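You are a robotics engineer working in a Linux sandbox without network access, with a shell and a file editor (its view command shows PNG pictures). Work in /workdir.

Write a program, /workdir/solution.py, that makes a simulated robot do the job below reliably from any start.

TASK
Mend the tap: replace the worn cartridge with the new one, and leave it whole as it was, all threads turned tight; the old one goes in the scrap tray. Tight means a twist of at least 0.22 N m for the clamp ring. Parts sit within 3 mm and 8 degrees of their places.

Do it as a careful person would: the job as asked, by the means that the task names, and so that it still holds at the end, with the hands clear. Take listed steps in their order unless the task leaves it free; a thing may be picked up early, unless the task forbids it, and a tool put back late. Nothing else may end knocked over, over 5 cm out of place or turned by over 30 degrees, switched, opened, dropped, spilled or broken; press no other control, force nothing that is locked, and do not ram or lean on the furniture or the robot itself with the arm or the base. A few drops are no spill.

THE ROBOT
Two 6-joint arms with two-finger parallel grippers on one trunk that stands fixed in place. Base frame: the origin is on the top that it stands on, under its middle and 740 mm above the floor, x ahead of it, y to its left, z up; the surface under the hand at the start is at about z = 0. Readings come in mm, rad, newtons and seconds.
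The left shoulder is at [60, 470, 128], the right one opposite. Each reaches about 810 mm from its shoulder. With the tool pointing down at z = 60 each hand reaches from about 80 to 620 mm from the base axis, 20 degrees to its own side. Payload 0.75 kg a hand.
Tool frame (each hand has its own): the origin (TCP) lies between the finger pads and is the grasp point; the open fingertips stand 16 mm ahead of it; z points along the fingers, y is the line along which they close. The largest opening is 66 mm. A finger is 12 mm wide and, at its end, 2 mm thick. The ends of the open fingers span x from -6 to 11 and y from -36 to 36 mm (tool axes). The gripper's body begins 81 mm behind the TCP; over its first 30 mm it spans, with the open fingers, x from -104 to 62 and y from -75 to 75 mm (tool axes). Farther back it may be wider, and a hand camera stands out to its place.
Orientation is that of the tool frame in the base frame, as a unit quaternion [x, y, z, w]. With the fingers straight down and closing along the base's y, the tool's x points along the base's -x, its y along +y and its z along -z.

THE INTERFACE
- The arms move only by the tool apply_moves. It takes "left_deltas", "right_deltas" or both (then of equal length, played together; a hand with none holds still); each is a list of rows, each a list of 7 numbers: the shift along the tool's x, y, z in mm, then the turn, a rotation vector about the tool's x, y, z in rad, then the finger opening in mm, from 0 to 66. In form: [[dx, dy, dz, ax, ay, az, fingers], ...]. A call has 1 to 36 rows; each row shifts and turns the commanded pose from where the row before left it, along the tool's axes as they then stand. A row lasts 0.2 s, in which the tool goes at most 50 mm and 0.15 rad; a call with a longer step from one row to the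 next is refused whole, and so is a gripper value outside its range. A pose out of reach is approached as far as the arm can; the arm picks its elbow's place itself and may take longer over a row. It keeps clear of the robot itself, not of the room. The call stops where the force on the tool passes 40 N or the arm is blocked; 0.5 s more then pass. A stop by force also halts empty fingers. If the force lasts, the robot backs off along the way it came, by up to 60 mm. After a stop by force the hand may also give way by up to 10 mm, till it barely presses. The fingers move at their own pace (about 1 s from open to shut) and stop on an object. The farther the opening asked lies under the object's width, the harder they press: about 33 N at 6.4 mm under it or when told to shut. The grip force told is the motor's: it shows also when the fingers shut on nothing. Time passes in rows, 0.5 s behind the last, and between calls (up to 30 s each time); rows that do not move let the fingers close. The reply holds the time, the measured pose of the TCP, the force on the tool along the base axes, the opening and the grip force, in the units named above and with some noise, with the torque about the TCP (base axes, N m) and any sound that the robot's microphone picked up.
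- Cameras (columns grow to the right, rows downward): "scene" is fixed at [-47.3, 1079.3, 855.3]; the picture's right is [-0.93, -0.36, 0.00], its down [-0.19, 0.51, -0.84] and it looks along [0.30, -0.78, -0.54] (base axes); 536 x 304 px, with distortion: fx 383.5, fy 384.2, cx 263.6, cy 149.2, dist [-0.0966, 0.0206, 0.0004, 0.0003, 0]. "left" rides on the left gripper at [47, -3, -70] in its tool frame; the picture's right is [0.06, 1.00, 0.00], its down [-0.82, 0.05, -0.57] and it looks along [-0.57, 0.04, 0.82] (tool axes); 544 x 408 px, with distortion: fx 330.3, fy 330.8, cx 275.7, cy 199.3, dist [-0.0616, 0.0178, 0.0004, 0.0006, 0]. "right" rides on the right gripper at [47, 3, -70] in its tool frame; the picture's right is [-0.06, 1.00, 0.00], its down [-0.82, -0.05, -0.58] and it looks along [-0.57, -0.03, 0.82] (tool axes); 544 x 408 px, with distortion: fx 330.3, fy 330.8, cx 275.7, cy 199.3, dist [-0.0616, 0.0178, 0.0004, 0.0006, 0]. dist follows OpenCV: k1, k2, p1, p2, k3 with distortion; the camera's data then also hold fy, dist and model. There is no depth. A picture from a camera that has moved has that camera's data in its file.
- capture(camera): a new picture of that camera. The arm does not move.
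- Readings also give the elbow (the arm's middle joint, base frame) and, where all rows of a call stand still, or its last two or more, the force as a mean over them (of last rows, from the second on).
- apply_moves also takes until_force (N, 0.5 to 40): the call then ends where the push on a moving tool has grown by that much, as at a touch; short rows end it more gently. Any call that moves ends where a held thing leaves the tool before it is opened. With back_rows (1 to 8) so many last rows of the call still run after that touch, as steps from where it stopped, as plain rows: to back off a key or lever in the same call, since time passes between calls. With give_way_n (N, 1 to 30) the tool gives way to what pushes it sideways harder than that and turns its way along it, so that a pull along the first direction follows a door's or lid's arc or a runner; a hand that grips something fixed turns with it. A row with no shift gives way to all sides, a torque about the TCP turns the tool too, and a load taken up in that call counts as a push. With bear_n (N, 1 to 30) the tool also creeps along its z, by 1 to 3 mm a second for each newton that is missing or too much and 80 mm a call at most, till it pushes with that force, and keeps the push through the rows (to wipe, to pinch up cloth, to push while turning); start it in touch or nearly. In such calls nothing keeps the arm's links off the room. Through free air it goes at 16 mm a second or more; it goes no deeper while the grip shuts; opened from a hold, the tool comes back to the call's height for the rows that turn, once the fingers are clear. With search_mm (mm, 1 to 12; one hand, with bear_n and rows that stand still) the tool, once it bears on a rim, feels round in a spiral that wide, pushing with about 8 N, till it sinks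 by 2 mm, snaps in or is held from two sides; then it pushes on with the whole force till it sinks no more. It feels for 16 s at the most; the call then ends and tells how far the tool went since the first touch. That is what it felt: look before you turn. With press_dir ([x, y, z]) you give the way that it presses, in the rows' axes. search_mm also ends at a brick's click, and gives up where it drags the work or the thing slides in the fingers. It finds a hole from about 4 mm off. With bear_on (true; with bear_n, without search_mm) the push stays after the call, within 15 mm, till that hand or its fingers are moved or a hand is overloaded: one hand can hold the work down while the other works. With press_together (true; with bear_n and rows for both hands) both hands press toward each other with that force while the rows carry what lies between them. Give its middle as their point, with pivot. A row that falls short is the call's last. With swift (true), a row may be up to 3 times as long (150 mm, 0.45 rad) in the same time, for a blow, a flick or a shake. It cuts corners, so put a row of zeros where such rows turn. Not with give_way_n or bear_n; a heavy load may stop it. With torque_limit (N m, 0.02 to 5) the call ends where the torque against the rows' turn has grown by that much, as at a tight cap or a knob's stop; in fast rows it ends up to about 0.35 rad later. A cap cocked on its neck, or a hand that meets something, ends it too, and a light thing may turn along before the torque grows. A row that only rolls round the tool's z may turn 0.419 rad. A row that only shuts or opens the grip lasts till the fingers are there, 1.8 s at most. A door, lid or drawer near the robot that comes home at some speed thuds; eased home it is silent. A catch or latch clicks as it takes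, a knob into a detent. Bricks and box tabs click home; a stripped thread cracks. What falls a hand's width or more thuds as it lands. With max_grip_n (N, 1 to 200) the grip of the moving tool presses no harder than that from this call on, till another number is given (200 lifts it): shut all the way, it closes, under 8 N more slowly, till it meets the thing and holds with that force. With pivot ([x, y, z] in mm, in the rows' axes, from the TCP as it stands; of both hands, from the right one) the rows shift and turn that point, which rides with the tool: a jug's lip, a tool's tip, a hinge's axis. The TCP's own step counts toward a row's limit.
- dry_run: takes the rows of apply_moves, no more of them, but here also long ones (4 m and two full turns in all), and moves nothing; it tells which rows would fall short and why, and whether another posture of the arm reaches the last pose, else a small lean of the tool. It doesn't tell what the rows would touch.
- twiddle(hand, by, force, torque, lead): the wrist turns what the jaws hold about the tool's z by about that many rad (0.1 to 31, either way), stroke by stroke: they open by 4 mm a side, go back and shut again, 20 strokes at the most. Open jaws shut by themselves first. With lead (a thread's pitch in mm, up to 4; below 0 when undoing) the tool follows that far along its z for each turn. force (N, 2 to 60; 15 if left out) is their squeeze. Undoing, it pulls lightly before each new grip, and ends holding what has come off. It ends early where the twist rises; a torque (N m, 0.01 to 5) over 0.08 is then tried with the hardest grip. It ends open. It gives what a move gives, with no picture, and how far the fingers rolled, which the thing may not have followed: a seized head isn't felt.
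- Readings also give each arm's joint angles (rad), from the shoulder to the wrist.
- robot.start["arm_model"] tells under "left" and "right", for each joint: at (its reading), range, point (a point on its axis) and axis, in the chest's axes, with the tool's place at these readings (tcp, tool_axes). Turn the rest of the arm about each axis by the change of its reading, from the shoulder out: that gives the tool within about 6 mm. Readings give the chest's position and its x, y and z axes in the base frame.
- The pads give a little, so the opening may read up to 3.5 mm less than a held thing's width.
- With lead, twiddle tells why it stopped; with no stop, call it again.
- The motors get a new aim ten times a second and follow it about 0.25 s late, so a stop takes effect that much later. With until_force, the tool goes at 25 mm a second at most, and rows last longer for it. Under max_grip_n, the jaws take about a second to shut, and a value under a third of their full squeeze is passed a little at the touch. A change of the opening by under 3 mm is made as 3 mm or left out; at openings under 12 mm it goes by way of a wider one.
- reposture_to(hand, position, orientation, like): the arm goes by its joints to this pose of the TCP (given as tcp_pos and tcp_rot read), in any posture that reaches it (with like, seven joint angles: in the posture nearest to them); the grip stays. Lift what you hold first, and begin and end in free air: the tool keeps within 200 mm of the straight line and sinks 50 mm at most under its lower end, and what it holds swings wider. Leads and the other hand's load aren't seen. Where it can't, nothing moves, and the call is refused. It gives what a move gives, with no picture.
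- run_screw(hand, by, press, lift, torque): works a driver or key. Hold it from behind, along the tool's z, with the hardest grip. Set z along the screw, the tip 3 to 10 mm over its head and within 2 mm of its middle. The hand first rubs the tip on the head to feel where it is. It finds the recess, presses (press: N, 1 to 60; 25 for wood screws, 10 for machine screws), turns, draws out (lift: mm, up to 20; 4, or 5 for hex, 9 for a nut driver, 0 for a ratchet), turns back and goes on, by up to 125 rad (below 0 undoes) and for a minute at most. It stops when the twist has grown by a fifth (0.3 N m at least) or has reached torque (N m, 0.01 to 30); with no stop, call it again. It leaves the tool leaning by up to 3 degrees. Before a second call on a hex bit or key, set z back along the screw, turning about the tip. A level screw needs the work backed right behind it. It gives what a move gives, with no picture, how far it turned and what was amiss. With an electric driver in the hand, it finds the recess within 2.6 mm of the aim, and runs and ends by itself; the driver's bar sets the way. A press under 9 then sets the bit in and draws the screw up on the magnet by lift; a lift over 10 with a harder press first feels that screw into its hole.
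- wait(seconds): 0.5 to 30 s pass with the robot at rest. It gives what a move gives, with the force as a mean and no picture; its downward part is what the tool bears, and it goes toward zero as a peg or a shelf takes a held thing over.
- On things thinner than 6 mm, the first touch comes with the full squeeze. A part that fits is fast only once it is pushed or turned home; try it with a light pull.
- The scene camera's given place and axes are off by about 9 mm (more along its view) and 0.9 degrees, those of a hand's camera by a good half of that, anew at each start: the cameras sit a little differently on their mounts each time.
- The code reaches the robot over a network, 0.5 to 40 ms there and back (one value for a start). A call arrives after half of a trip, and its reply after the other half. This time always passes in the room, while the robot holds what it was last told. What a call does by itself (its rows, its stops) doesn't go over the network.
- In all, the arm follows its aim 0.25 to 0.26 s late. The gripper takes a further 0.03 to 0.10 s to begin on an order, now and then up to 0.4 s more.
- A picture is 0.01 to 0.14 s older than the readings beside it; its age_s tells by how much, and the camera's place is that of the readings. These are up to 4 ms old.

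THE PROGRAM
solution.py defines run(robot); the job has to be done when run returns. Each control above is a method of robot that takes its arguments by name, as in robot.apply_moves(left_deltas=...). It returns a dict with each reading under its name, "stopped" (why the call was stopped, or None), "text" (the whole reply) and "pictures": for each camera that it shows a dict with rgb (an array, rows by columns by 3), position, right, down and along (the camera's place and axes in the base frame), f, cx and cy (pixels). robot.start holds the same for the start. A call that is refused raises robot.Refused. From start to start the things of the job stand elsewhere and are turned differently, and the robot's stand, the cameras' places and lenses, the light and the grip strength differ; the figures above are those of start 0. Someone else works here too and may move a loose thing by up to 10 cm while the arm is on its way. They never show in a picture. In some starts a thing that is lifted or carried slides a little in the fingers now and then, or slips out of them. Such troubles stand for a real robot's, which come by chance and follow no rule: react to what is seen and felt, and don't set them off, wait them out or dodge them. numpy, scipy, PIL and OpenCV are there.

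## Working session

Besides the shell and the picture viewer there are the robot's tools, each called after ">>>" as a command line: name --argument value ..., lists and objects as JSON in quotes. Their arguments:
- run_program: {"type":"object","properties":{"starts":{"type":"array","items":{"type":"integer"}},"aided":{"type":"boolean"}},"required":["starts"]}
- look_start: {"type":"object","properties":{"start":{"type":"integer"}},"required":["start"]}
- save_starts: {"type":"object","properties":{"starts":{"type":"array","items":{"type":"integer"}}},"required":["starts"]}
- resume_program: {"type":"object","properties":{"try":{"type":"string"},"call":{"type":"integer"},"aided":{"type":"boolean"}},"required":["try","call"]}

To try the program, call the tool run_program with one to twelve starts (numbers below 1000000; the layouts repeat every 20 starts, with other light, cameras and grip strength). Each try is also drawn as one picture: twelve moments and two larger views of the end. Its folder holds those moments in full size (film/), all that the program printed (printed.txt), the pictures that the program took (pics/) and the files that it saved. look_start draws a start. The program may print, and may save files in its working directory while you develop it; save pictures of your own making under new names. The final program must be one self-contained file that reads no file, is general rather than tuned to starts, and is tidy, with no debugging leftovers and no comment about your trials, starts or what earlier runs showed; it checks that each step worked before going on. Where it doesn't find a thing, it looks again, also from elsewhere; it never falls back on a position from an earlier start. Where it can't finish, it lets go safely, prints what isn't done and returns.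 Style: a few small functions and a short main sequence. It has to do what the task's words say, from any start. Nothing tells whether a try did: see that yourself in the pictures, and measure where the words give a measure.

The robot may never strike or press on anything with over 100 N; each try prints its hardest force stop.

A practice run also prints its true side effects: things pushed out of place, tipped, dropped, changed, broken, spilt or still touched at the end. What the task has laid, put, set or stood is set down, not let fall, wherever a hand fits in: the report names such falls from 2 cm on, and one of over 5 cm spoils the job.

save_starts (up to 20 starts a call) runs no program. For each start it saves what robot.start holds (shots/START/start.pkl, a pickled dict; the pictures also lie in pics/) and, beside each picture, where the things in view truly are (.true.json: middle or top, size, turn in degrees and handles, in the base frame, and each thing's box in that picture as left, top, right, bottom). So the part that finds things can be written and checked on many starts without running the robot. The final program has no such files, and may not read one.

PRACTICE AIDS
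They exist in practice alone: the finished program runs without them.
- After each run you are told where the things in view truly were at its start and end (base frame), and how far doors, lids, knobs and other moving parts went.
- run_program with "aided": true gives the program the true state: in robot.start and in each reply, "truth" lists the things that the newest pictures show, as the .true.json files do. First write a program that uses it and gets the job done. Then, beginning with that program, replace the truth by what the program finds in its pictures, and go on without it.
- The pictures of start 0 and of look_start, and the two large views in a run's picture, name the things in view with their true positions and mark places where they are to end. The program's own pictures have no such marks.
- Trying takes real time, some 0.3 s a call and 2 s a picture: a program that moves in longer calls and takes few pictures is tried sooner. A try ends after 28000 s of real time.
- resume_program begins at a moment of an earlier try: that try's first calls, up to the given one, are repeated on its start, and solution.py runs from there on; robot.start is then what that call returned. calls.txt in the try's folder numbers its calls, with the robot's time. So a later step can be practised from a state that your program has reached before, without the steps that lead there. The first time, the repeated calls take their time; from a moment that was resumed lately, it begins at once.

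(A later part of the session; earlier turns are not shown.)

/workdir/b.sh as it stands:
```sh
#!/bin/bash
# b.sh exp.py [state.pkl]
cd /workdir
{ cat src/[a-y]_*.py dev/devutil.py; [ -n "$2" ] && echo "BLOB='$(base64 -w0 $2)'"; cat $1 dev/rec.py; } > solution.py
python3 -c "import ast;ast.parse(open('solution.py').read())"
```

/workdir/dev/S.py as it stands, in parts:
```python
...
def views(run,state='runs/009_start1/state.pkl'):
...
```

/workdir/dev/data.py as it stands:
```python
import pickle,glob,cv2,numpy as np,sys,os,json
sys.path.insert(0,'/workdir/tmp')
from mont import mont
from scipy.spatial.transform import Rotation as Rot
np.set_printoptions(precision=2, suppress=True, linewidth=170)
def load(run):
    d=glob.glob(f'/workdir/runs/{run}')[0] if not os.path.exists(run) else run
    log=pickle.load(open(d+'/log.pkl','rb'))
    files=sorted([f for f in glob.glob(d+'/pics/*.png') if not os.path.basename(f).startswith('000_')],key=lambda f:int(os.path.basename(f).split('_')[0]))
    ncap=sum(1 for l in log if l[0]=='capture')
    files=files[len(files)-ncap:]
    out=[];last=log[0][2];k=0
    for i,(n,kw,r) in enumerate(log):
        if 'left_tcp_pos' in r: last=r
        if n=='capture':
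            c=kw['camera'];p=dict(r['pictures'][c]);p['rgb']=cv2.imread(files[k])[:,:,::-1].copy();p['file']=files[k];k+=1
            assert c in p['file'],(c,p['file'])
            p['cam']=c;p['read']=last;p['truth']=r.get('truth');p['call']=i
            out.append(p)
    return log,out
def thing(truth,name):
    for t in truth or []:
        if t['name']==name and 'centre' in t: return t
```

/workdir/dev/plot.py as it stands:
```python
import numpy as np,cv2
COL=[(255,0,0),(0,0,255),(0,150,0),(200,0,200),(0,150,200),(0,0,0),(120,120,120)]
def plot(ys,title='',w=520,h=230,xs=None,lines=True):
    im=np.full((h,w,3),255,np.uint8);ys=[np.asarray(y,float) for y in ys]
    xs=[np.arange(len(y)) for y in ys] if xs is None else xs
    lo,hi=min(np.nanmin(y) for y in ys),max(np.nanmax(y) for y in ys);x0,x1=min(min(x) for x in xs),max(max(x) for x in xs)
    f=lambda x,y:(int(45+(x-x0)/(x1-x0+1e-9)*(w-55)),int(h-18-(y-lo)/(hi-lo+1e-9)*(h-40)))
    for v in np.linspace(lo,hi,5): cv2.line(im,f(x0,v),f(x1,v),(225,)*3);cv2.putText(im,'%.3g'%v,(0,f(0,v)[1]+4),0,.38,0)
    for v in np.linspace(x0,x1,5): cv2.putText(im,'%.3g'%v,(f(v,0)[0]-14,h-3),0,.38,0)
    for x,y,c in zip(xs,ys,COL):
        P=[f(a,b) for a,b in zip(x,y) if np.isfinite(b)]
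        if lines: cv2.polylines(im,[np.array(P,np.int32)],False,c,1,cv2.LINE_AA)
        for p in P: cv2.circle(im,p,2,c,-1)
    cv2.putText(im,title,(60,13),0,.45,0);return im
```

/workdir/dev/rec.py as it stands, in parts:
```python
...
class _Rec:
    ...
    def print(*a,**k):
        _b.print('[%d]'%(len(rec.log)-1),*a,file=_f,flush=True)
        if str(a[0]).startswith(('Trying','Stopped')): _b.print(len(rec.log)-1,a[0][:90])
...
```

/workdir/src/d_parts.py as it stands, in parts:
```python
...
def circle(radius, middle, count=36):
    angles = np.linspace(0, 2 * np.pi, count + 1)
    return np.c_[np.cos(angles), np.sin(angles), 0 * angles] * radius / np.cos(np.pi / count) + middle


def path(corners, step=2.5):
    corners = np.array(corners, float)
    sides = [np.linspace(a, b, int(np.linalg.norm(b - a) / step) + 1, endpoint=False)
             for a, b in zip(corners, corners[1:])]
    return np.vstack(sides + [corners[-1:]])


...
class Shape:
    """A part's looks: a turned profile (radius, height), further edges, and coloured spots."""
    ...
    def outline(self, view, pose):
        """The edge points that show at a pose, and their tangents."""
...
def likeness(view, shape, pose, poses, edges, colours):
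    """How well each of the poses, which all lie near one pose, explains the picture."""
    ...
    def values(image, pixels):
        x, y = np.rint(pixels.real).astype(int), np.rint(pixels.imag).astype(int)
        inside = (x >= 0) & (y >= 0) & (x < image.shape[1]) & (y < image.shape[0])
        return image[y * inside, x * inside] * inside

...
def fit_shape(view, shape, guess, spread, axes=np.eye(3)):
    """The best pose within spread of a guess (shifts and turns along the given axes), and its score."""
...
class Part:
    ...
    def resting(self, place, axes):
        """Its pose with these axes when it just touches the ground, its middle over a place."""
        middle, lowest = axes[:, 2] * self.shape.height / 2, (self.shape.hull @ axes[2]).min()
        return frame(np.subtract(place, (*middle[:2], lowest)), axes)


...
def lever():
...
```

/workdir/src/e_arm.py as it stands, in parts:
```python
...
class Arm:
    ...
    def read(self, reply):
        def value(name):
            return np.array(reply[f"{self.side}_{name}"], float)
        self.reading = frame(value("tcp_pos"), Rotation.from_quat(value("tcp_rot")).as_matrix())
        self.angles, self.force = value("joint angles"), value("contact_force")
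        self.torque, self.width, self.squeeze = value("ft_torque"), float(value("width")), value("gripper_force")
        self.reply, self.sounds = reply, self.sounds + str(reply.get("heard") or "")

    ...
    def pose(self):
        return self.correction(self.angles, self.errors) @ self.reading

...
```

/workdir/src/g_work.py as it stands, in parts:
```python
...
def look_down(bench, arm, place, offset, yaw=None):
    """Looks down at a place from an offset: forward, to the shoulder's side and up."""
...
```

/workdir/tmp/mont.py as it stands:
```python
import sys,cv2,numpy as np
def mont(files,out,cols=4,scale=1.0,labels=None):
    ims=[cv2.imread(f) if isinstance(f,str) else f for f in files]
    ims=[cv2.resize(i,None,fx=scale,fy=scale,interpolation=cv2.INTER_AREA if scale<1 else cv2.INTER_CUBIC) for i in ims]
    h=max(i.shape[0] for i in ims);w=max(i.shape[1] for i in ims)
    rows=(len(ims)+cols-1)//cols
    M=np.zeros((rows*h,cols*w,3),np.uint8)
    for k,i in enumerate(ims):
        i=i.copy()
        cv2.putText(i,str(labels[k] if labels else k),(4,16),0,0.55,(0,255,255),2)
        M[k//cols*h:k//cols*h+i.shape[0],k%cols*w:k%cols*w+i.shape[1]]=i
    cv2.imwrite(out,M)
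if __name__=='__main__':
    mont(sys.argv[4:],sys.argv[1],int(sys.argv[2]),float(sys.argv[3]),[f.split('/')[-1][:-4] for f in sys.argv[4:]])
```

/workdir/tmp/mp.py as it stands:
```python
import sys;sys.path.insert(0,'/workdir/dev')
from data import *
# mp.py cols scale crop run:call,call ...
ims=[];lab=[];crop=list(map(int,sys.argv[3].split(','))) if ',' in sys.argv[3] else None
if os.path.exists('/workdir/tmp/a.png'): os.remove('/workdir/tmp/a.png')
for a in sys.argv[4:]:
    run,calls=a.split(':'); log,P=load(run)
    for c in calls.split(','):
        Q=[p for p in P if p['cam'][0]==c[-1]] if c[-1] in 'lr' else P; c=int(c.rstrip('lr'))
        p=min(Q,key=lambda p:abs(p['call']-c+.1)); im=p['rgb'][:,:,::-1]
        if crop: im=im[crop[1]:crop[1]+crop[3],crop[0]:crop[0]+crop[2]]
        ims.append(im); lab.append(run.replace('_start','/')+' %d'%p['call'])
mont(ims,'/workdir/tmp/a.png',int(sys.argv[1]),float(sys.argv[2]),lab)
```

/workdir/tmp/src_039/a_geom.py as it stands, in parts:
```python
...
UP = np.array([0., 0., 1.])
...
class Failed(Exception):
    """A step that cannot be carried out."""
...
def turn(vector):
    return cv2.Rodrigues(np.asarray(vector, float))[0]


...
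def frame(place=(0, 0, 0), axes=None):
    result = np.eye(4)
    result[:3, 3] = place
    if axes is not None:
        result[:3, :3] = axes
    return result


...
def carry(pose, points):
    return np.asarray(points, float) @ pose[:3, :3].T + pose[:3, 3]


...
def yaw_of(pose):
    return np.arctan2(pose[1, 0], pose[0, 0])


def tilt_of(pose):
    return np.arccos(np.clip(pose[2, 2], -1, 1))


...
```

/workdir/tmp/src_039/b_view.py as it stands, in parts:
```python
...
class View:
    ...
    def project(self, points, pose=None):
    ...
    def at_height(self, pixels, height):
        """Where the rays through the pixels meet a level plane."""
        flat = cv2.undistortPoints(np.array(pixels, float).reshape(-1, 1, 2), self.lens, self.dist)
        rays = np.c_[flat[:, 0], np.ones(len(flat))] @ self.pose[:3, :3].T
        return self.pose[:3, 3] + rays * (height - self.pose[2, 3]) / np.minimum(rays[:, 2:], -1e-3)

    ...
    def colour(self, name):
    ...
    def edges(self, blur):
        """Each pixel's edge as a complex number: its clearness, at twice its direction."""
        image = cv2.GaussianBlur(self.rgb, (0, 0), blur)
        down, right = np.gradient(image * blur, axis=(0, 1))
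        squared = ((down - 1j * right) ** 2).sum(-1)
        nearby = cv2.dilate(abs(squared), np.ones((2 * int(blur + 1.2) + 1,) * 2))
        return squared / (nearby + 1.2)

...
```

View /workdir/runs/048_start3052/film.png

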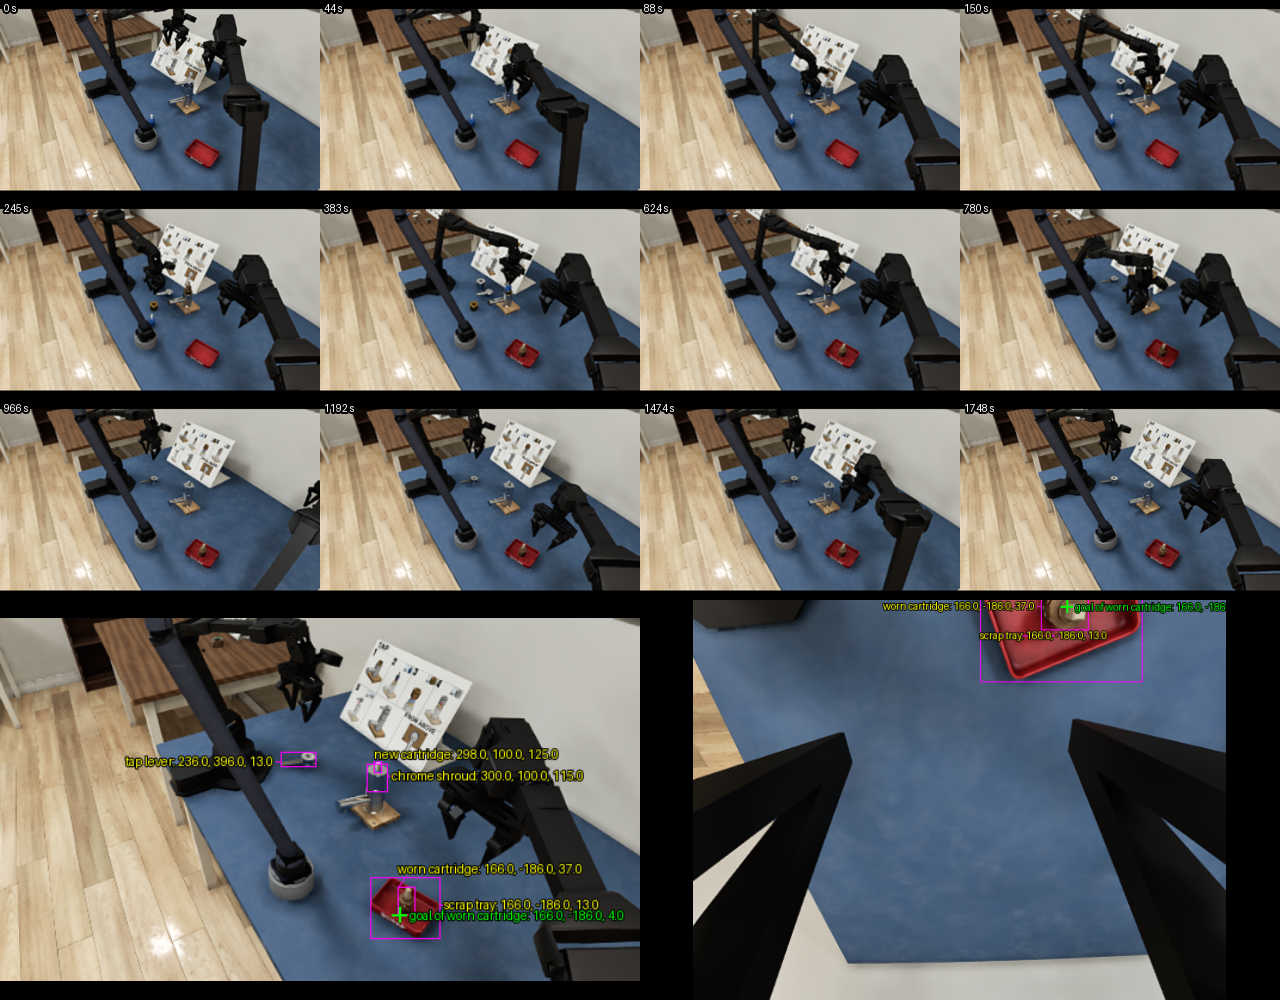

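```bash
cd /workdir && python3 tmp/mp.py 3 1 - 048_start3052:391,417,423,429,437,388; ls runs/048_start3052; cat dev/devutil.py; cat dev/rec.py; ls dev
```

```text
calls.txt
dev.txt
film
film.png
fits.pkl
keep_102.pkl
keep_160.pkl
keep_219.pkl
keep_256.pkl
keep_320.pkl
keep_375.pkl
keep_47.pkl
keep_73.pkl
log.pkl
map.png
pics
printed.txt
solution.py
state.pkl
np.set_printoptions(precision=2, suppress=True, linewidth=200)
def show(c): return '%s %s'%(c[:3],np.degrees(c[3:6]))
def st(a,tag=''):
    P=a.pose; yaw=np.arctan2(-P[0,1],P[1,1]); t=turn_of(P[:3,:3]@hand_down((0,0,0),yaw)[:3,:3].T)
    extra=[l for l in a.reply['text'].split('\n') if not l.startswith(('left_','right_','chest','time_s','left joints','right joints'))]
    print(tag,a.side[0],'t',a.reply['time_s'],'p',a.place,'tilt',np.degrees(t[:2]),'yaw %.1f'%np.degrees(yaw),'F',a.force,'T',a.torque,'w',a.width,'gf',a.reply[a.side+'_gripper_force'],*[e.replace('the force on the tool changed by as much as was asked','force').replace("; the commanded pose now lies on the row's line, as far along as the tool got",'') for e in extra])
TAP0=[None]
def tr(robot,*names):
    if robot.truth is None: return
    if TAP0[0] is None: TAP0[0]=np.array([t for t in robot.start['truth'] if t['name']=='chrome shroud'][0]['centre'])*[1,1,0]
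    for t in robot.truth:
        if 'centre' in t and (any(n in t['name'] for n in names) or not names): print('   TRUE',t['name'],np.array(t['centre'])-TAP0[0],'yaw',t['yaw'],'tilt',t['tilt'],t['foot_top_z'],t['size'] if not names else '')
def save_state(*arms):
    import pickle
    pickle.dump(([(a.errors,a.mount,a.sightings) for a in arms],TAP0[0]),open('state.pkl','wb'))
def load_state(blob,*arms):
    import pickle,base64
    S,TAP0[0]=pickle.loads(base64.b64decode(blob))
    for a,s in zip(arms,S): a.errors,a.mount,a.sightings=s
VERB=False
MID={'new':(-1.5,0,33.25),'worn':(-1.5,0,33.25),'lever':(-30,0,18),'shroud':(0,0,23),'ring':(0,0,17),'tray':(0,0,12.5)}
def true_pose(truth,name,tap=None):
    for t in truth or []:
        if name in t['name'] and 'centre' in t:
            return upright(np.array(t['centre'])-(TAP0[0] if tap is None else tap),np.radians(t['yaw']+90))@frame(-np.array(MID[name])),t['tilt']
    return None,None
def tp(robot,name):
    P,t=true_pose(robot.truth,name)
    return 'none' if P is None else '%s yaw %.0f tilt %d'%(P[:3,3].round(1),np.degrees(turn_of(P)[2]),t)
def report(arm,part,what,pose,score):
    truth=getattr(arm.robot,'truth',None); s=''
    if truth and TAP0[0] is not None:
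        T,tilt=true_pose(truth,part.name.split()[0])
        if T is not None: s='ERR %s yaw %.0f | true tilt %d'%((pose[:3,3]+pose[:3,:3]@MID[part.name.split()[0]]-carry(T,MID[part.name.split()[0]])).round(1),np.degrees(wrap(np.arctan2(pose[1,0],pose[0,0])-turn_of(T)[2]))*(len(part.turns)<9),tilt)
    print('  ',what,part.name.split()[0],arm.side[0],'%.2f'%score,pose[:3,3].round(1),'tilt',np.degrees(pose[:2,2]).round(1),s, 'hand %s'%(inverse(arm.pose)@pose)[:3,3].round(1) if what=='held' else '')
def keep(bench,steps):
    import pickle
    n=len(bench.left.robot.log)-1+BASE[0]
    pickle.dump(([(a.errors,a.mount,a.sightings) for a in bench.arms],TAP0[0]),open('state.pkl','wb'))
    pickle.dump(dict(arms=[(a.errors,a.mount,a.sightings,a.opening) for a in bench.arms],tap=TAP0[0],poses=[p.pose for p in bench.parts],bare=np.packbits(bench.bare),tray=bench.tray,tc=np.packbits(bench.tray_cells),left=len(steps),n=n),open('keep_%d.pkl'%n,'wb'))
    print('KEEP',n)
    if len(steps)==9: cv2.imwrite('map.png',np.clip(bench.heights()*.8+30*(bench.heights()>0),0,255).astype(np.uint8)[::-1,::-1]); print('tray',bench.tray,'new',bench.new.pose[:3,3])
TROUBLES=[];BASE=[0];FITS=[];CALLS=[0]
def restore(bench,steps):
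    import pickle,base64
    if 'BLOB' not in globals(): return False
    globals()['survey']=lambda b:None
    S=pickle.loads(base64.b64decode(BLOB)); TAP0[0]=S['tap']; BASE[0]=S['n']
    for a,s in zip(bench.arms,S['arms']): a.errors,a.mount,a.sightings,a.opening=s
    for p,q in zip(bench.parts,S['poses']): p.pose=q
    bench.bare=np.unpackbits(S['bare'])[:bench.bare.size].reshape(bench.bare.shape)>0; bench.tray=S['tray']; bench.tray_cells=np.unpackbits(S['tc'])[:bench.bare.size].reshape(bench.bare.shape)>0 if 'tc' in S else bench.distance(bench.tray)<75; del steps[:len(steps)-S['left']]
    return True

# ---- dev recorder ----
import pickle as _pk
class _Rec:
    def __init__(s, robot):
        s._r=robot; s.Refused=robot.Refused; s.start=robot.start; s.log=[('start',{},s._slim(robot.start))]; s.truth=None
    def _slim(s,r):
        r=dict(r); r['pictures']={c:{k:v for k,v in p.items() if k!='rgb'} for c,p in r.get('pictures',{}).items()}; return r
    def __getattr__(s,name):
        def f(**kw):
            r=getattr(s._r,name)(**kw); s.log.append((name,kw,s._slim(r))); CALLS[0]=len(s.log)-1
            if name=='capture' and 'truth' in r: s.truth=r['truth']
            if TAP0[0] is None:
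                for t in r.get('truth') or []:
                    if t['name']=='chrome shroud': TAP0[0]=np.array(t['centre'])*[1,1,0]
            if r.get('stopped') or r.get('heard'): print('      !!',(r.get('stopped') or '')[:110],r.get('heard') or '')
            return r
        return f
_run=run
import builtins as _b
def run(robot):
    global print
    for c in ('left','right'): robot.start.setdefault('pictures',{}).setdefault(c,dict(right=[1,0,0],down=[0,1,0],along=[0,0,1],position=[0,0,0]))
    rec=_Rec(robot)
    _f=open('dev.txt','w')
    def print(*a,**k):
        _b.print('[%d]'%(len(rec.log)-1),*a,file=_f,flush=True)
        if str(a[0]).startswith(('Trying','Stopped')): _b.print(len(rec.log)-1,a[0][:90])
    try: _run(rec)
    finally: _pk.dump(rec.log,open('log.pkl','wb')); _pk.dump((FITS,TAP0[0]),open('fits.pkl','wb'))
S.py
data.py
devutil.py
e1.py
e10.py
e11.py
e12.py
e13.py
e14.py
e2.py
e3.py
e4.py
e5.py
e6.py
e7.py
e8.py
e9.py
lib0.py
models.py
movetray.py
pick.py
plot.py
probe.py
rec.py
topple.py
v.py
vis0.py
```

View /workdir/tmp/a.png

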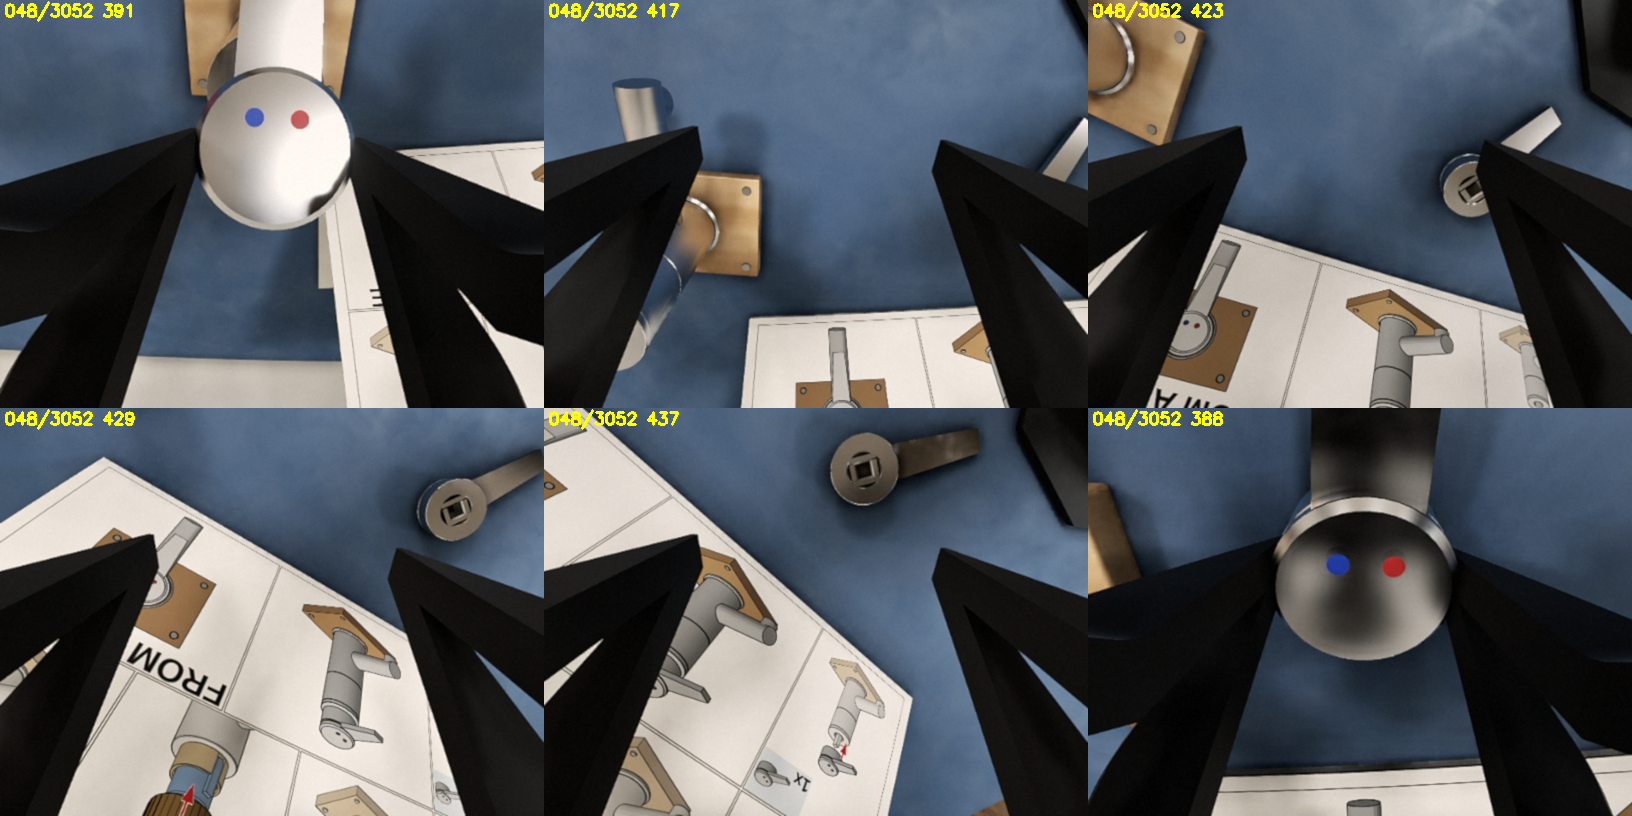

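```bash
cd /workdir && cat dev/topple.py dev/data.py dev/S.py; grep -n "DEV" src/*.py | cut -c1-170
```

```text
VERB=True
PLAN={'ring':1,'shroud':1,'new':1,'worn':1}
_bring=bring
def topple(bench,part,times):
    global choose_grip,landing,SEEN,ground_is
    cg,ld,gi=choose_grip,landing,ground_is; SEEN=.15; ground_is=lambda *a:True
    def choose_grip(bench,arm,part):
        l=tilt_of(part.pose)+LEAN
        options=[(yaw,lean) for yaw in np.radians(part.turns) for lean in (l,)]
        grips=[grasp(part.grip,yaw,lean) for yaw,lean in options]
        hands=np.array([part.pose@g for g in grips])
        costs=np.random.default_rng(int(part.place[1]**2)).random(len(hands))+300*abs(hands[:,2,1])+awkwardness(bench,arm,hands,part)
        print('   topple grip',options[costs.argmin()],costs.min())
        if costs.min()>25: raise Failed('no room to topple')
        return grips[costs.argmin()]
    def landing(bench,arm,place):
        lean=np.arctan2(arm.held[0,2],-arm.held[2,2])
        sloping=arm.held[:3,:3].T@turn((0,np.sign(lean)*LEAN,0))@-UP
        now=(arm.pose@arm.held)[:3,:3]
        axes=Rotation.align_vectors([UP],[now@sloping])[0].as_matrix()@now
        poses=[arm.load.resting(place,turn(UP*a)@axes) for a in np.radians([0,30,-30,60,-60,90,-90,135,-135,180])]
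        costs=awkwardness(bench,arm,[p@inverse(arm.held) for p in poses],arm.load)
        return poses[np.argmin(costs+np.arange(len(poses)))]
    try:
        for k in range(times):
            arm=bench.arm_for(part.place,bench.left); make_way(bench,bench.other(arm))
            print('TOPPLE',part.name); find(bench,arm,part); pick_up(bench,arm,part); onto_table(bench,arm,(arm,))
    finally: choose_grip,landing,ground_is=cg,ld,gi; SEEN=.26
    print('TOPPLED')
def bring(bench,step,part):
    n=part.name.split()[0]
    if step is not to_table and PLAN.get(n):
        if part.on_tap(): _bring(bench,to_table,part)
        topple(bench,part,PLAN.pop(n))
        keep(bench,[0]*{'worn':6,'new':5,'ring':4,'shroud':3}[n])
    _bring(bench,step,part)
import pickle,glob,cv2,numpy as np,sys,os,json
sys.path.insert(0,'/workdir/tmp')
from mont import mont
from scipy.spatial.transform import Rotation as Rot
np.set_printoptions(precision=2, suppress=True, linewidth=170)
def load(run):
    d=glob.glob(f'/workdir/runs/{run}')[0] if not os.path.exists(run) else run
    log=pickle.load(open(d+'/log.pkl','rb'))
    files=sorted([f for f in glob.glob(d+'/pics/*.png') if not os.path.basename(f).startswith('000_')],key=lambda f:int(os.path.basename(f).split('_')[0]))
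    ncap=sum(1 for l in log if l[0]=='capture')
    files=files[len(files)-ncap:]
    out=[];last=log[0][2];k=0
    for i,(n,kw,r) in enumerate(log):
        if 'left_tcp_pos' in r: last=r
        if n=='capture':
            c=kw['camera'];p=dict(r['pictures'][c]);p['rgb']=cv2.imread(files[k])[:,:,::-1].copy();p['file']=files[k];k+=1
            assert c in p['file'],(c,p['file'])
            p['cam']=c;p['read']=last;p['truth']=r.get('truth');p['call']=i
            out.append(p)
    return log,out
def thing(truth,name):
    for t in truth or []:
        if t['name']==name and 'centre' in t: return t
import glob,sys
sys.path.insert(0,'/workdir/dev')
from data import *
from plot import plot
for f in sorted(glob.glob('/workdir/src/[a-y]_*.py'))+['/workdir/dev/devutil.py']: exec(compile(open(f).read(),f,'exec'))
class FakeRobot:
    def __init__(s,start): s.start=start
def views(run,state='runs/009_start1/state.pkl'):
    log,P=load(run); S,TAP0[0]=pickle.load(open('/workdir/'+state,'rb'))
    start=log[0][2]
    if 'arm_model' not in start: start['arm_model']=pickle.load(open('/workdir/shots/1/start.pkl','rb'))['arm_model']
    for c in ('left','right'): start.setdefault('pictures',{}).setdefault(c,dict(right=[1,0,0],down=[0,1,0],along=[0,0,1],position=[0,0,0]))
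    A={s:Arm(FakeRobot(start),s) for s in('left','right')}
    for a,s in zip(A.values(),S): a.errors,a.mount,a.sightings=s
    out={}
    for p in P:
        a=A[p['cam']]; a.read(p['read']); a.robot.capture=lambda camera:{'pictures':{camera:p}}
        v=a.look(); v.p=p; v.hand=a.pose; v.w=a.width; out[p['call']]=v
    return out
def fits(run):
    log,P=load(run); P={p['call']:p for p in P}; F,tap=pickle.load(open(glob.glob(f'/workdir/runs/{run}')[0]+'/fits.pkl','rb')); out=[]
    for c,n,guess,spread,axes,pose,hand,w in F:
        if c in P and np.ptp([f[5][0,3] for f in F if f[0]==c])==0:
            out.append(dict(run=run,call=c,name=n,guess=guess,spread=spread,axes=axes,p=P[c],args=(pose,hand,w),true=true_pose(P[c]['truth'],n,tap) if tap is not None else (None,None),held=not np.allclose(axes,np.eye(3))))
    return out
def shapes():
    b=Bench(FakeRobot(pickle.load(open('/workdir/shots/1/start.pkl','rb')))); return {p.shape.tag:p.shape for p in b.parts}
src/c_calib.py:113:    if VERB: print('   plate', good.sum(), len(good), len(screws), x[:3], np.degrees(x[3:6]), '%.2f %.2f' % (x[6], value[good].std() * .4))  #DEV
src/d_parts.py:77:    FITS.append((CALLS[0], shape.tag, guess, spread, axes, view.pose, view.hand, view.width))  #DEV
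src/d_parts.py:130:        self.shape.tag = (self.rolled or self.shape).tag = self.name.split()[0]  #DEV
src/e_arm.py:118:        View.arm = self  #DEV
src/e_arm.py:131:        if VERB: print('   learn', self.errors[[0, 1, 3]], np.degrees(self.errors[[2, 4, 5, 6, 7, 8, 9]]), 'left', show(gap(self.pose, view.pose @ invers
src/e_arm.py:190:        if VERB: print('   settle', k + 1, show(miss))  #DEV
src/f_bench.py:138:            print('mount', arm.side, show(gap(arm.mount, mount)))  #DEV
src/f_bench.py:148:        print('find_tap', arm.side, score, plate[:3, 3], np.degrees(yaw_of(plate)))  #DEV
src/f_bench.py:197:            print('blue', middle, length, width, score)  #DEV
src/g_work.py:8:    report(view.arm, part, 'locate', pose, score)  #DEV
src/g_work.py:20:    print('   search', np.array([f[1] for f in fits])); report(view.arm, part, 'search %d' % np.degrees(tilt_of(pose)), pose, score)  #DEV
src/g_work.py:33:        report(arm, part, 'held', pose, score)  #DEV
src/g_work.py:48:    print('   ground', colour, (seen < .5).sum(), np.isfinite(seen).sum())  #DEV
src/g_work.py:104:        print('   key', np.array(bulges))  #DEV
src/g_work.py:116:        print('   tray', spot_tray(bench, view), bench.tray, tp(arm.robot, 'tray'))  #DEV
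src/g_work.py:150:    print('   grip', np.array(options[costs.argmin()]), '%.1f' % costs.min())  #DEV
src/g_work.py:158:        print('   room', other.name, lack, bench.headroom(arm, [hand], part, other))  #DEV
src/g_work.py:202:        st(arm, '   lower')  #DEV
src/g_work.py:287:    st(arm, '   stroke')  #DEV
src/g_work.py:305:            st(arm, '   pull')  #DEV
src/g_work.py:331:        st(arm, '   lift')  #DEV
src/g_work.py:350:        st(arm, '   wobble')  #DEV
src/g_work.py:367:            st(arm, '   tight %.2f %s' % (twist(arm), np.array(drag)))  #DEV
src/g_work.py:486:        print('BRING', part.name, step.__name__)  #DEV
src/g_work.py:494:            TROUBLES.append(trouble)  #DEV
src/g_work.py:495:            if len(TROUBLES) > 9: raise  #DEV
src/g_work.py:520:        restore(bench, steps)  #DEV
src/g_work.py:523:            keep(bench, steps)  #DEV
```

```bash
cd /workdir && cat > dev/e15.py <<'E'
VERB=True
def bring(bench,step,part):
    arm=bench.left; arm.opening=66.
    part.pose=frame((-6,299,0))
    for yaw,off in ((0,(-30,0,150)),(-1.57,(-60,0,140)),(1.57,(-80,0,130)),(-3.,(-80,0,130)),(-1.57,(-110,0,125))):
        try: look_down(bench,arm,np.array([-20.,299,0]),off,yaw)
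        except Failed as e: print(e)
    raise Failed('done')
E
./b.sh dev/e15.py runs/048_start3052/keep_375.pkl
```

```text
(no output)
```

>>> resume_program --try "048_start3052" --call 402 --aided true

```text
start 3052: the program ran to its end; ended at 731 s after 15 calls; force stops 0; side effects: none; picture: runs/049_start3052/film.png
truly, at the start (base frame, mm): new cartridge middle [72.0, 73.0, 33.0], turned -47.0 degrees; tap lever middle [270.0, 100.0, 157.0], turned -90.0 degrees; chrome shroud middle [300.0, 100.0, 115.0], turned -90.0 degrees; scrap tray top [166.0, -186.0, 4.0], turned -70.0 degrees; leaflet middle [466.0, 373.0, 133.0], turned -82.0 degrees; scrap tray middle [166.0, -186.0, 13.0], turned -70.0 degrees
truly, at the end (base frame, mm): new cartridge middle [298.0, 100.0, 125.0], turned -89.0 degrees; tap lever middle [236.0, 396.0, 13.0], turned 66.0 degrees; chrome shroud middle [300.0, 100.0, 115.0], turned 129.0 degrees; worn cartridge middle [166.0, -186.0, 37.0], turned -89.0 degrees; scrap tray top [166.0, -186.0, 4.0], turned -70.0 degrees; scrap tray middle [166.0, -186.0, 13.0], turned -70.0 degrees; leaflet middle [466.0, 373.0, 133.0], turned -82.0 degrees
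12 Stopped, as done. Not done:
```

```bash
cd /workdir && cat runs/049*/dev.txt; cat runs/049*/calls.txt | cut -c1-100 | tail -16; cat dev/plot.py | head -30; cat tmp/mont.py; cat > tmp/lv.py <<'E'
import sys;sys.path.insert(0,'/workdir/dev')
from S import *
V=views('049_start3052','runs/049_start3052/state.pkl')
print(V.keys())
mont([v.p['rgb'][:,:,::-1] for v in V.values()],'/workdir/tmp/a.png',3,1,[str(k) for k in V])
for k,v in V.items(): print(k,v.pose[:3,3],[t for t in v.p['truth'] if 'lever' in t['name']])
E
python3 tmp/lv.py
```

```text
[0] KEEP 375
[12] Stopped, as done. Not done: refit the lever; check the scrap tray
402 699.5 s apply_moves
403 703.2 s apply_moves
404 703.2 s capture
405 704.1 s apply_moves
406 704.8 s apply_moves
407 708.2 s apply_moves
408 708.2 s capture
409 714.0 s apply_moves
410 714.1 s capture
411 721.9 s apply_moves
412 722.0 s capture
413 725.0 s apply_moves
414 725.0 s capture
415 726.0 s apply_moves
416 727.5 s apply_moves
417 730.9 s apply_moves
import numpy as np,cv2
COL=[(255,0,0),(0,0,255),(0,150,0),(200,0,200),(0,150,200),(0,0,0),(120,120,120)]
def plot(ys,title='',w=520,h=230,xs=None,lines=True):
    im=np.full((h,w,3),255,np.uint8);ys=[np.asarray(y,float) for y in ys]
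    xs=[np.arange(len(y)) for y in ys] if xs is None else xs
    lo,hi=min(np.nanmin(y) for y in ys),max(np.nanmax(y) for y in ys);x0,x1=min(min(x) for x in xs),max(max(x) for x in xs)
    f=lambda x,y:(int(45+(x-x0)/(x1-x0+1e-9)*(w-55)),int(h-18-(y-lo)/(hi-lo+1e-9)*(h-40)))
    for v in np.linspace(lo,hi,5): cv2.line(im,f(x0,v),f(x1,v),(225,)*3);cv2.putText(im,'%.3g'%v,(0,f(0,v)[1]+4),0,.38,0)
    for v in np.linspace(x0,x1,5): cv2.putText(im,'%.3g'%v,(f(v,0)[0]-14,h-3),0,.38,0)
    for x,y,c in zip(xs,ys,COL):
        P=[f(a,b) for a,b in zip(x,y) if np.isfinite(b)]
        if lines: cv2.polylines(im,[np.array(P,np.int32)],False,c,1,cv2.LINE_AA)
        for p in P: cv2.circle(im,p,2,c,-1)
    cv2.putText(im,title,(60,13),0,.45,0);return im
import sys,cv2,numpy as np
def mont(files,out,cols=4,scale=1.0,labels=None):
    ims=[cv2.imread(f) if isinstance(f,str) else f for f in files]
    ims=[cv2.resize(i,None,fx=scale,fy=scale,interpolation=cv2.INTER_AREA if scale<1 else cv2.INTER_CUBIC) for i in ims]
    h=max(i.shape[0] for i in ims);w=max(i.shape[1] for i in ims)
    rows=(len(ims)+cols-1)//cols
    M=np.zeros((rows*h,cols*w,3),np.uint8)
    for k,i in enumerate(ims):
        i=i.copy()
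        cv2.putText(i,str(labels[k] if labels else k),(4,16),0,0.55,(0,255,255),2)
        M[k//cols*h:k//cols*h+i.shape[0],k%cols*w:k%cols*w+i.shape[1]]=i
    cv2.imwrite(out,M)
if __name__=='__main__':
    mont(sys.argv[4:],sys.argv[1],int(sys.argv[2]),float(sys.argv[3]),[f.split('/')[-1][:-4] for f in sys.argv[4:]])
dict_keys([2, 6, 8, 10, 12])
2 [-36.53 290.   144.74] [{'name': 'tap lever', 'centre': [236.0, 396.0, 13.0], 'size': [44.0, 104.0, 36.0], 'yaw': 66.0, 'tilt': 174, 'foot_top_z': [-10.0, 36.0]}]
6 [-14.58 359.17 142.47] [{'name': 'tap lever', 'centre': [236.0, 396.0, 13.0], 'size': [44.0, 104.0, 36.0], 'yaw': 66.0, 'tilt': 174, 'foot_top_z': [-10.0, 36.0]}]
8 [-25.52 220.05 131.46] [{'name': 'tap lever', 'centre': [236.0, 396.0, 13.0], 'size': [44.0, 104.0, 36.0], 'yaw': 66.0, 'tilt': 174, 'foot_top_z': [-10.0, 36.0]}]
10 [ 60.19 308.89 130.26] [{'name': 'tap lever', 'centre': [236.0, 396.0, 13.0], 'size': [44.0, 104.0, 36.0], 'yaw': 66.0, 'tilt': 174, 'foot_top_z': [-10.0, 36.0]}]
12 [-17.36 408.89 128.02] [{'name': 'tap lever', 'centre': [236.0, 396.0, 13.0], 'size': [44.0, 104.0, 36.0], 'yaw': 66.0, 'tilt': 174, 'foot_top_z': [-10.0, 36.0]}]
```

View /workdir/tmp/a.png

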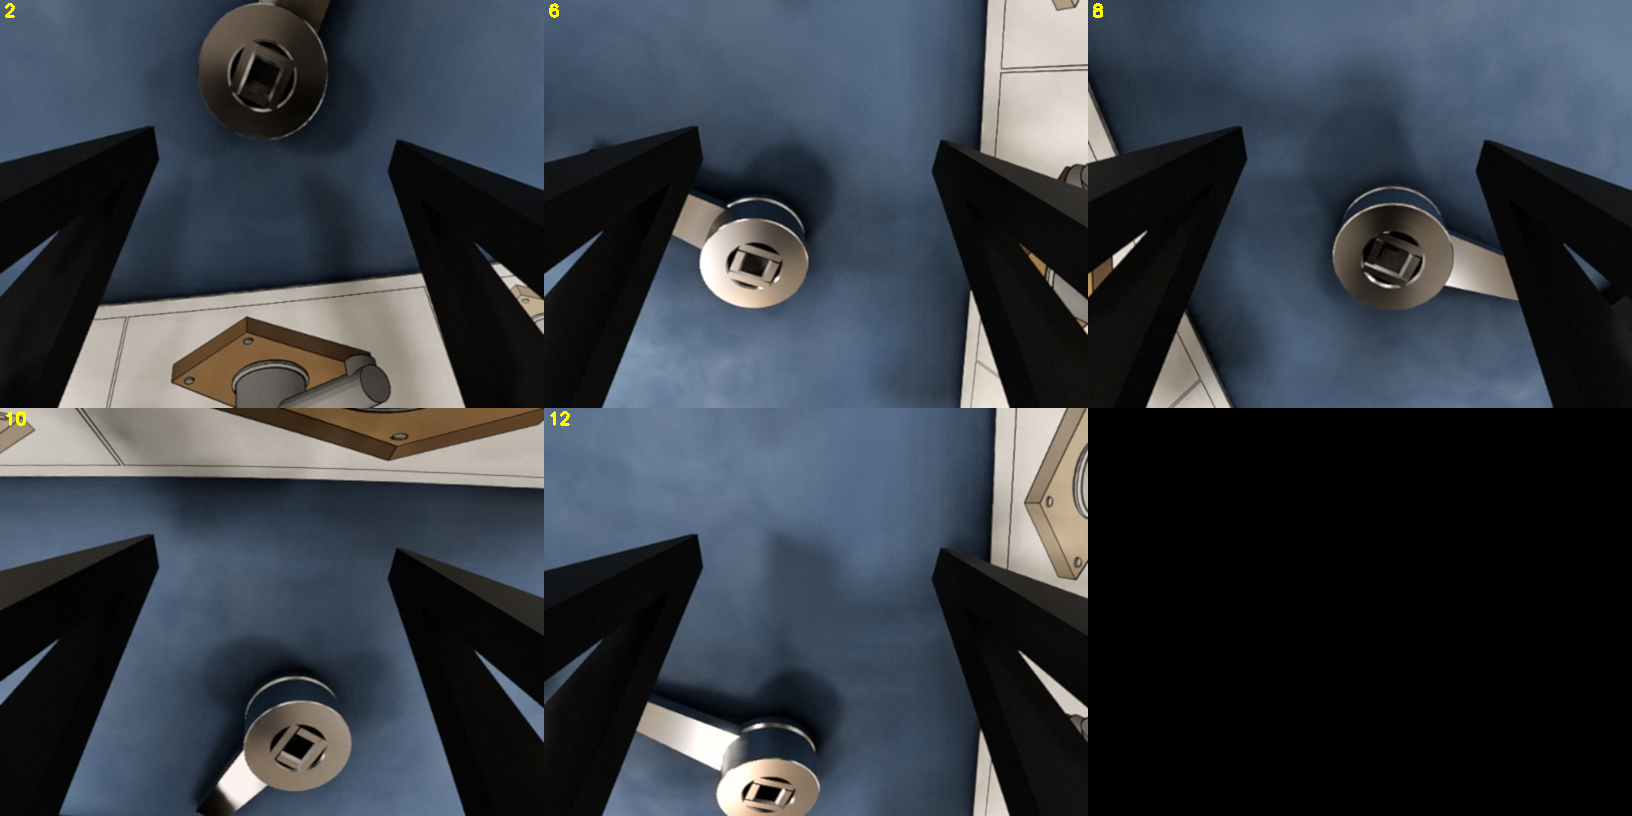

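```bash
cd /workdir && cat > tmp/lv.py <<'E'
import sys;sys.path.insert(0,'/workdir/dev')
from S import *
V=views('049_start3052','runs/049_start3052/state.pkl')
W=views('048_start3052','runs/048_start3052/state.pkl')
for k in (423,429,437): V[k]=W[k]
def shp(t0,t1,rr=11.5):
    profile = [(22, 0), (22, 23.7), (20, 26.1)]
    h=np.array([(-19, -11.8, 22.1-t0), (-81.7, -7.8, 35.2-t1), (-81.7, 7.8, 35.2-t1), (-19, 11.8, 22.1-t0)])
    s=Shape(profile,profile+[(rr,0)],[path(h,3)],{"chrome":circle(16,UP*0,8)}); s.tag='lever'; return s
L=lever()
ims=[]
for k,v in V.items():
    g=L.resting(np.array([-8,292,0]),turn(UP*np.radians(155))@turn((0,np.radians(174.7),0)))
    print(k,'tip z',carry(g,(-81.7,0,35.2)),g[:3,3])
    s=shp(7,6); p,sc=fit_shape(v,s,g,(20,20,0,0,0,.4)); print(sc,p[:3,3],np.degrees(yaw_of(p)))
    p,sc=fit_shape(v,s,p,(3,3,3,.05,.05,.05)); print(sc,p[:3,3],np.degrees(tilt_of(p)))
    e=v.edges(.8); c={'chrome':v.colour('chrome')}
    print(' t0',[ '%.3f'%likeness(v,shp(t,6),p,p[None],e,c)[0] for t in range(3,12)])
    print(' t1',[ '%.3f'%likeness(v,shp(7,t),p,p[None],e,c)[0] for t in range(2,11)])
    print(' rr',[ '%.3f'%likeness(v,shp(7,6,t),p,p[None],e,c)[0] for t in (10.5,11,11.5,12,12.5)])
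    im=cv2.resize(v.p['rgb'][:,:,::-1],None,fx=2,fy=2,interpolation=cv2.INTER_CUBIC)
    px=v.project(carry(p,s.outline(v,p)[0]))*2+.5
    for q in px: cv2.circle(im,(int(q[0]),int(q[1])),1,(0,255,0),-1)
    x,y=np.clip(px.mean(0).astype(int)-(220,160),0,(1088-440,816-320)); ims.append(im[y:y+320,x:x+440])
mont(ims,'/workdir/tmp/a.png',4,.9,[str(k) for k in V])
E
python3 tmp/lv.py
```

```text
2 tip z [-83.58 327.24   0.33] [ -6.91 291.49  27.83]
0.08678099313121462 [-27.28 297.49  27.83] -46.921962486077234
0.1186063572901736 [-30.66 298.98  27.04] 176.81239476045673
 t0 ['0.093', '0.094', '0.105', '0.111', '0.116', '0.111', '0.107', '0.109', '0.107']
 t1 ['0.108', '0.111', '0.112', '0.115', '0.116', '0.114', '0.114', '0.110', '0.111']
 rr ['0.087', '0.092', '0.116', '0.088', '0.085']
6 tip z [-83.58 327.24   0.33] [ -6.91 291.49  27.83]
0.13038496413415201 [-26.89 278.88  27.83] -24.85179893178094
0.16888218021214838 [-31.03 281.39  25.16] 177.90495451311392
 t0 ['0.137', '0.142', '0.153', '0.169', '0.168', '0.151', '0.141', '0.133', '0.132']
 t1 ['0.163', '0.164', '0.166', '0.172', '0.168', '0.165', '0.160', '0.154', '0.153']
 rr ['0.159', '0.170', '0.168', '0.166', '0.156']
8 tip z [-83.58 327.24   0.33] [ -6.91 291.49  27.83]
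0.11695595472428749 [-27.04 277.59  27.83] -32.2966965440915
0.19429125417379015 [-31.03 279.96  30.77] 176.4603220162533
 t0 ['0.170', '0.172', '0.176', '0.173', '0.194', '0.190', '0.189', '0.181', '0.184']
 t1 ['0.145', '0.162', '0.164', '0.180', '0.194', '0.186', '0.172', '0.165', '0.165']
 rr ['0.187', '0.195', '0.194', '0.178', '0.167']
10 tip z [-83.58 327.24   0.33] [ -6.91 291.49  27.83]
0.17791105567572796 [-18.44 292.43  27.83] -20.472619422189485
0.19817345567420255 [-19.1  292.48  27.03] 177.61796990904406
 t0 ['0.192', '0.193', '0.186', '0.187', '0.189', '0.185', '0.179', '0.177', '0.172']
 t1 ['0.182', '0.188', '0.190', '0.188', '0.189', '0.187', '0.174', '0.161', '0.174']
 rr ['0.160', '0.155', '0.189', '0.178', '0.175']
12 tip z [-83.58 327.24   0.33] [ -6.91 291.49  27.83]
0.1565945716776261 [-24.48 307.03  27.83] -17.688463733820576
0.2040436063359389 [-28.47 307.33  26.9 ] 176.1619533699156
 t0 ['0.109', '0.106', '0.113', '0.163', '0.198', '0.162', '0.148', '0.143', '0.142']
 t1 ['0.136', '0.144', '0.159', '0.176', '0.198', '0.189', '0.151', '0.136', '0.135']
 rr ['0.200', '0.177', '0.198', '0.192', '0.175']
423 tip z [-83.58 327.24   0.33] [ -6.91 291.49  27.83]
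0.18402657351241375 [-26.73 277.82  27.83] -18.298158849250306
0.25758786786408017 [-30.87 278.79  30.49] 175.17391773459656
 t0 ['0.244', '0.243', '0.239', '0.244', '0.247', '0.248', '0.248', '0.246', '0.244']
 t1 ['0.237', '0.240', '0.247', '0.239', '0.247', '0.250', '0.249', '0.251', '0.255']
 rr ['0.242', '0.238', '0.247', '0.242', '0.240']
429 tip z [-83.58 327.24   0.33] [ -6.91 291.49  27.83]
0.22708354344188791 [-26.85 283.48  27.83] -21.737011392023902
0.32780922812284 [-28.67 279.82  30.4 ] 171.38179723522694
 t0 ['0.304', '0.314', '0.320', '0.320', '0.321', '0.312', '0.301', '0.293', '0.279']
 t1 ['0.274', '0.293', '0.311', '0.321', '0.321', '0.316', '0.297', '0.277', '0.257']
 rr ['0.336', '0.328', '0.321', '0.324', '0.326']
437 tip z [-83.58 327.24   0.33] [ -6.91 291.49  27.83]
0.21433485497958207 [-25.57 281.24  27.83] -23.9687102521802
0.22739603579058015 [-25.43 282.06  30.47] 171.86934018045866
 t0 ['0.220', '0.222', '0.223', '0.228', '0.235', '0.234', '0.233', '0.232', '0.232']
 t1 ['0.208', '0.220', '0.222', '0.225', '0.235', '0.236', '0.226', '0.230', '0.237']
 rr ['0.201', '0.199', '0.235', '0.227', '0.220']
```

```bash
cd /workdir && python3 - <<'E'
import re
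s=open('tmp/lv.py').read()
s=s.replace("L=lever()\n","L=lever()\nprint(V[2].at_height([(263,72)],27),V[6].at_height([(210,263)],27),V[437].at_height([(320,62)],27),V[437].at_height([(434,34)],6))\n")
s=s.replace("np.array([-8,292,0])","np.array([-38,285,0])")
open('tmp/lv.py','w').write(s)
E
python3 tmp/lv.py | grep -v tip
```

```text
[[-37.13 284.22  27.  ]] [[-36.91 284.13  27.  ]] [[-36.14 284.95  27.  ]] [[-112.1  320.2    6. ]]
0.2511251679952759 [-35.69 283.93  27.83] -40.75548088366305
0.30688389153814766 [-35.97 283.13  24.89] 171.51116960323336
 t0 ['0.308', '0.307', '0.309', '0.312', '0.310', '0.309', '0.309', '0.312', '0.314']
 t1 ['0.310', '0.312', '0.311', '0.310', '0.310', '0.310', '0.310', '0.310', '0.310']
 rr ['0.273', '0.303', '0.310', '0.280', '0.291']
0.47538706999885727 [-36.62 283.26  27.83] -24.960100936502336
0.5022896970455383 [-37.14 281.5   25.02] 173.46176953153298
 t0 ['0.429', '0.430', '0.436', '0.463', '0.484', '0.475', '0.444', '0.432', '0.427']
 t1 ['0.462', '0.473', '0.476', '0.482', '0.484', '0.489', '0.491', '0.493', '0.492']
 rr ['0.412', '0.451', '0.484', '0.458', '0.416']
0.47750759639398654 [-36.4  283.79  27.83] -24.35043641417832
0.4665385998689264 [-36.39 284.57  26.42] 171.75230255990297
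 t0 ['0.348', '0.364', '0.390', '0.444', '0.477', '0.449', '0.396', '0.369', '0.357']
 t1 ['0.400', '0.423', '0.421', '0.449', '0.477', '0.461', '0.440', '0.416', '0.407']
 rr ['0.479', '0.532', '0.477', '0.463', '0.464']
0.4387443290431597 [-36.88 283.93  27.83] -24.20496303953365
0.434503202941484 [-37.6  283.77  27.02] 174.03795449530605
 t0 ['0.348', '0.367', '0.403', '0.422', '0.424', '0.417', '0.384', '0.368', '0.349']
 t1 ['0.346', '0.356', '0.375', '0.412', '0.424', '0.426', '0.384', '0.356', '0.335']
 rr ['0.394', '0.425', '0.424', '0.379', '0.373']
0.45756042453664236 [-36.72 283.57  27.83] -25.360679638221065
0.46080681481525915 [-36.63 283.52  27.8 ] 174.0679590911383
 t0 ['0.338', '0.337', '0.350', '0.417', '0.452', '0.411', '0.369', '0.349', '0.340']
 t1 ['0.385', '0.401', '0.408', '0.438', '0.452', '0.452', '0.395', '0.358', '0.352']
 rr ['0.401', '0.427', '0.452', '0.435', '0.400']
0.5266704561033289 [-35.7  283.15  27.83] -24.238960727665116
0.5799692883002944 [-35.27 283.4   26.95] 173.00768851608933
 t0 ['0.571', '0.582', '0.585', '0.599', '0.600', '0.588', '0.583', '0.571', '0.554']
 t1 ['0.449', '0.480', '0.527', '0.570', '0.600', '0.580', '0.532', '0.477', '0.420']
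 rr ['0.592', '0.605', '0.600', '0.545', '0.537']
0.49853093019247025 [-35.09 283.53  27.83] -24.445020790764403
0.5185702224351928 [-35.75 284.61  25.3 ] 173.25916215082205
 t0 ['0.472', '0.476', '0.496', '0.500', '0.509', '0.502', '0.494', '0.487', '0.480']
 t1 ['0.452', '0.468', '0.485', '0.495', '0.509', '0.509', '0.499', '0.488', '0.470']
 rr ['0.466', '0.512', '0.509', '0.466', '0.445']
0.5442326992653002 [-35.76 284.89  27.83] -23.820431162990552
0.5594334362870107 [-35.61 284.67  30.02] 174.00724294547652
 t0 ['0.537', '0.542', '0.551', '0.559', '0.565', '0.559', '0.551', '0.546', '0.548']
 t1 ['0.530', '0.546', '0.555', '0.563', '0.565', '0.548', '0.535', '0.534', '0.528']
 rr ['0.554', '0.571', '0.565', '0.529', '0.509']
```

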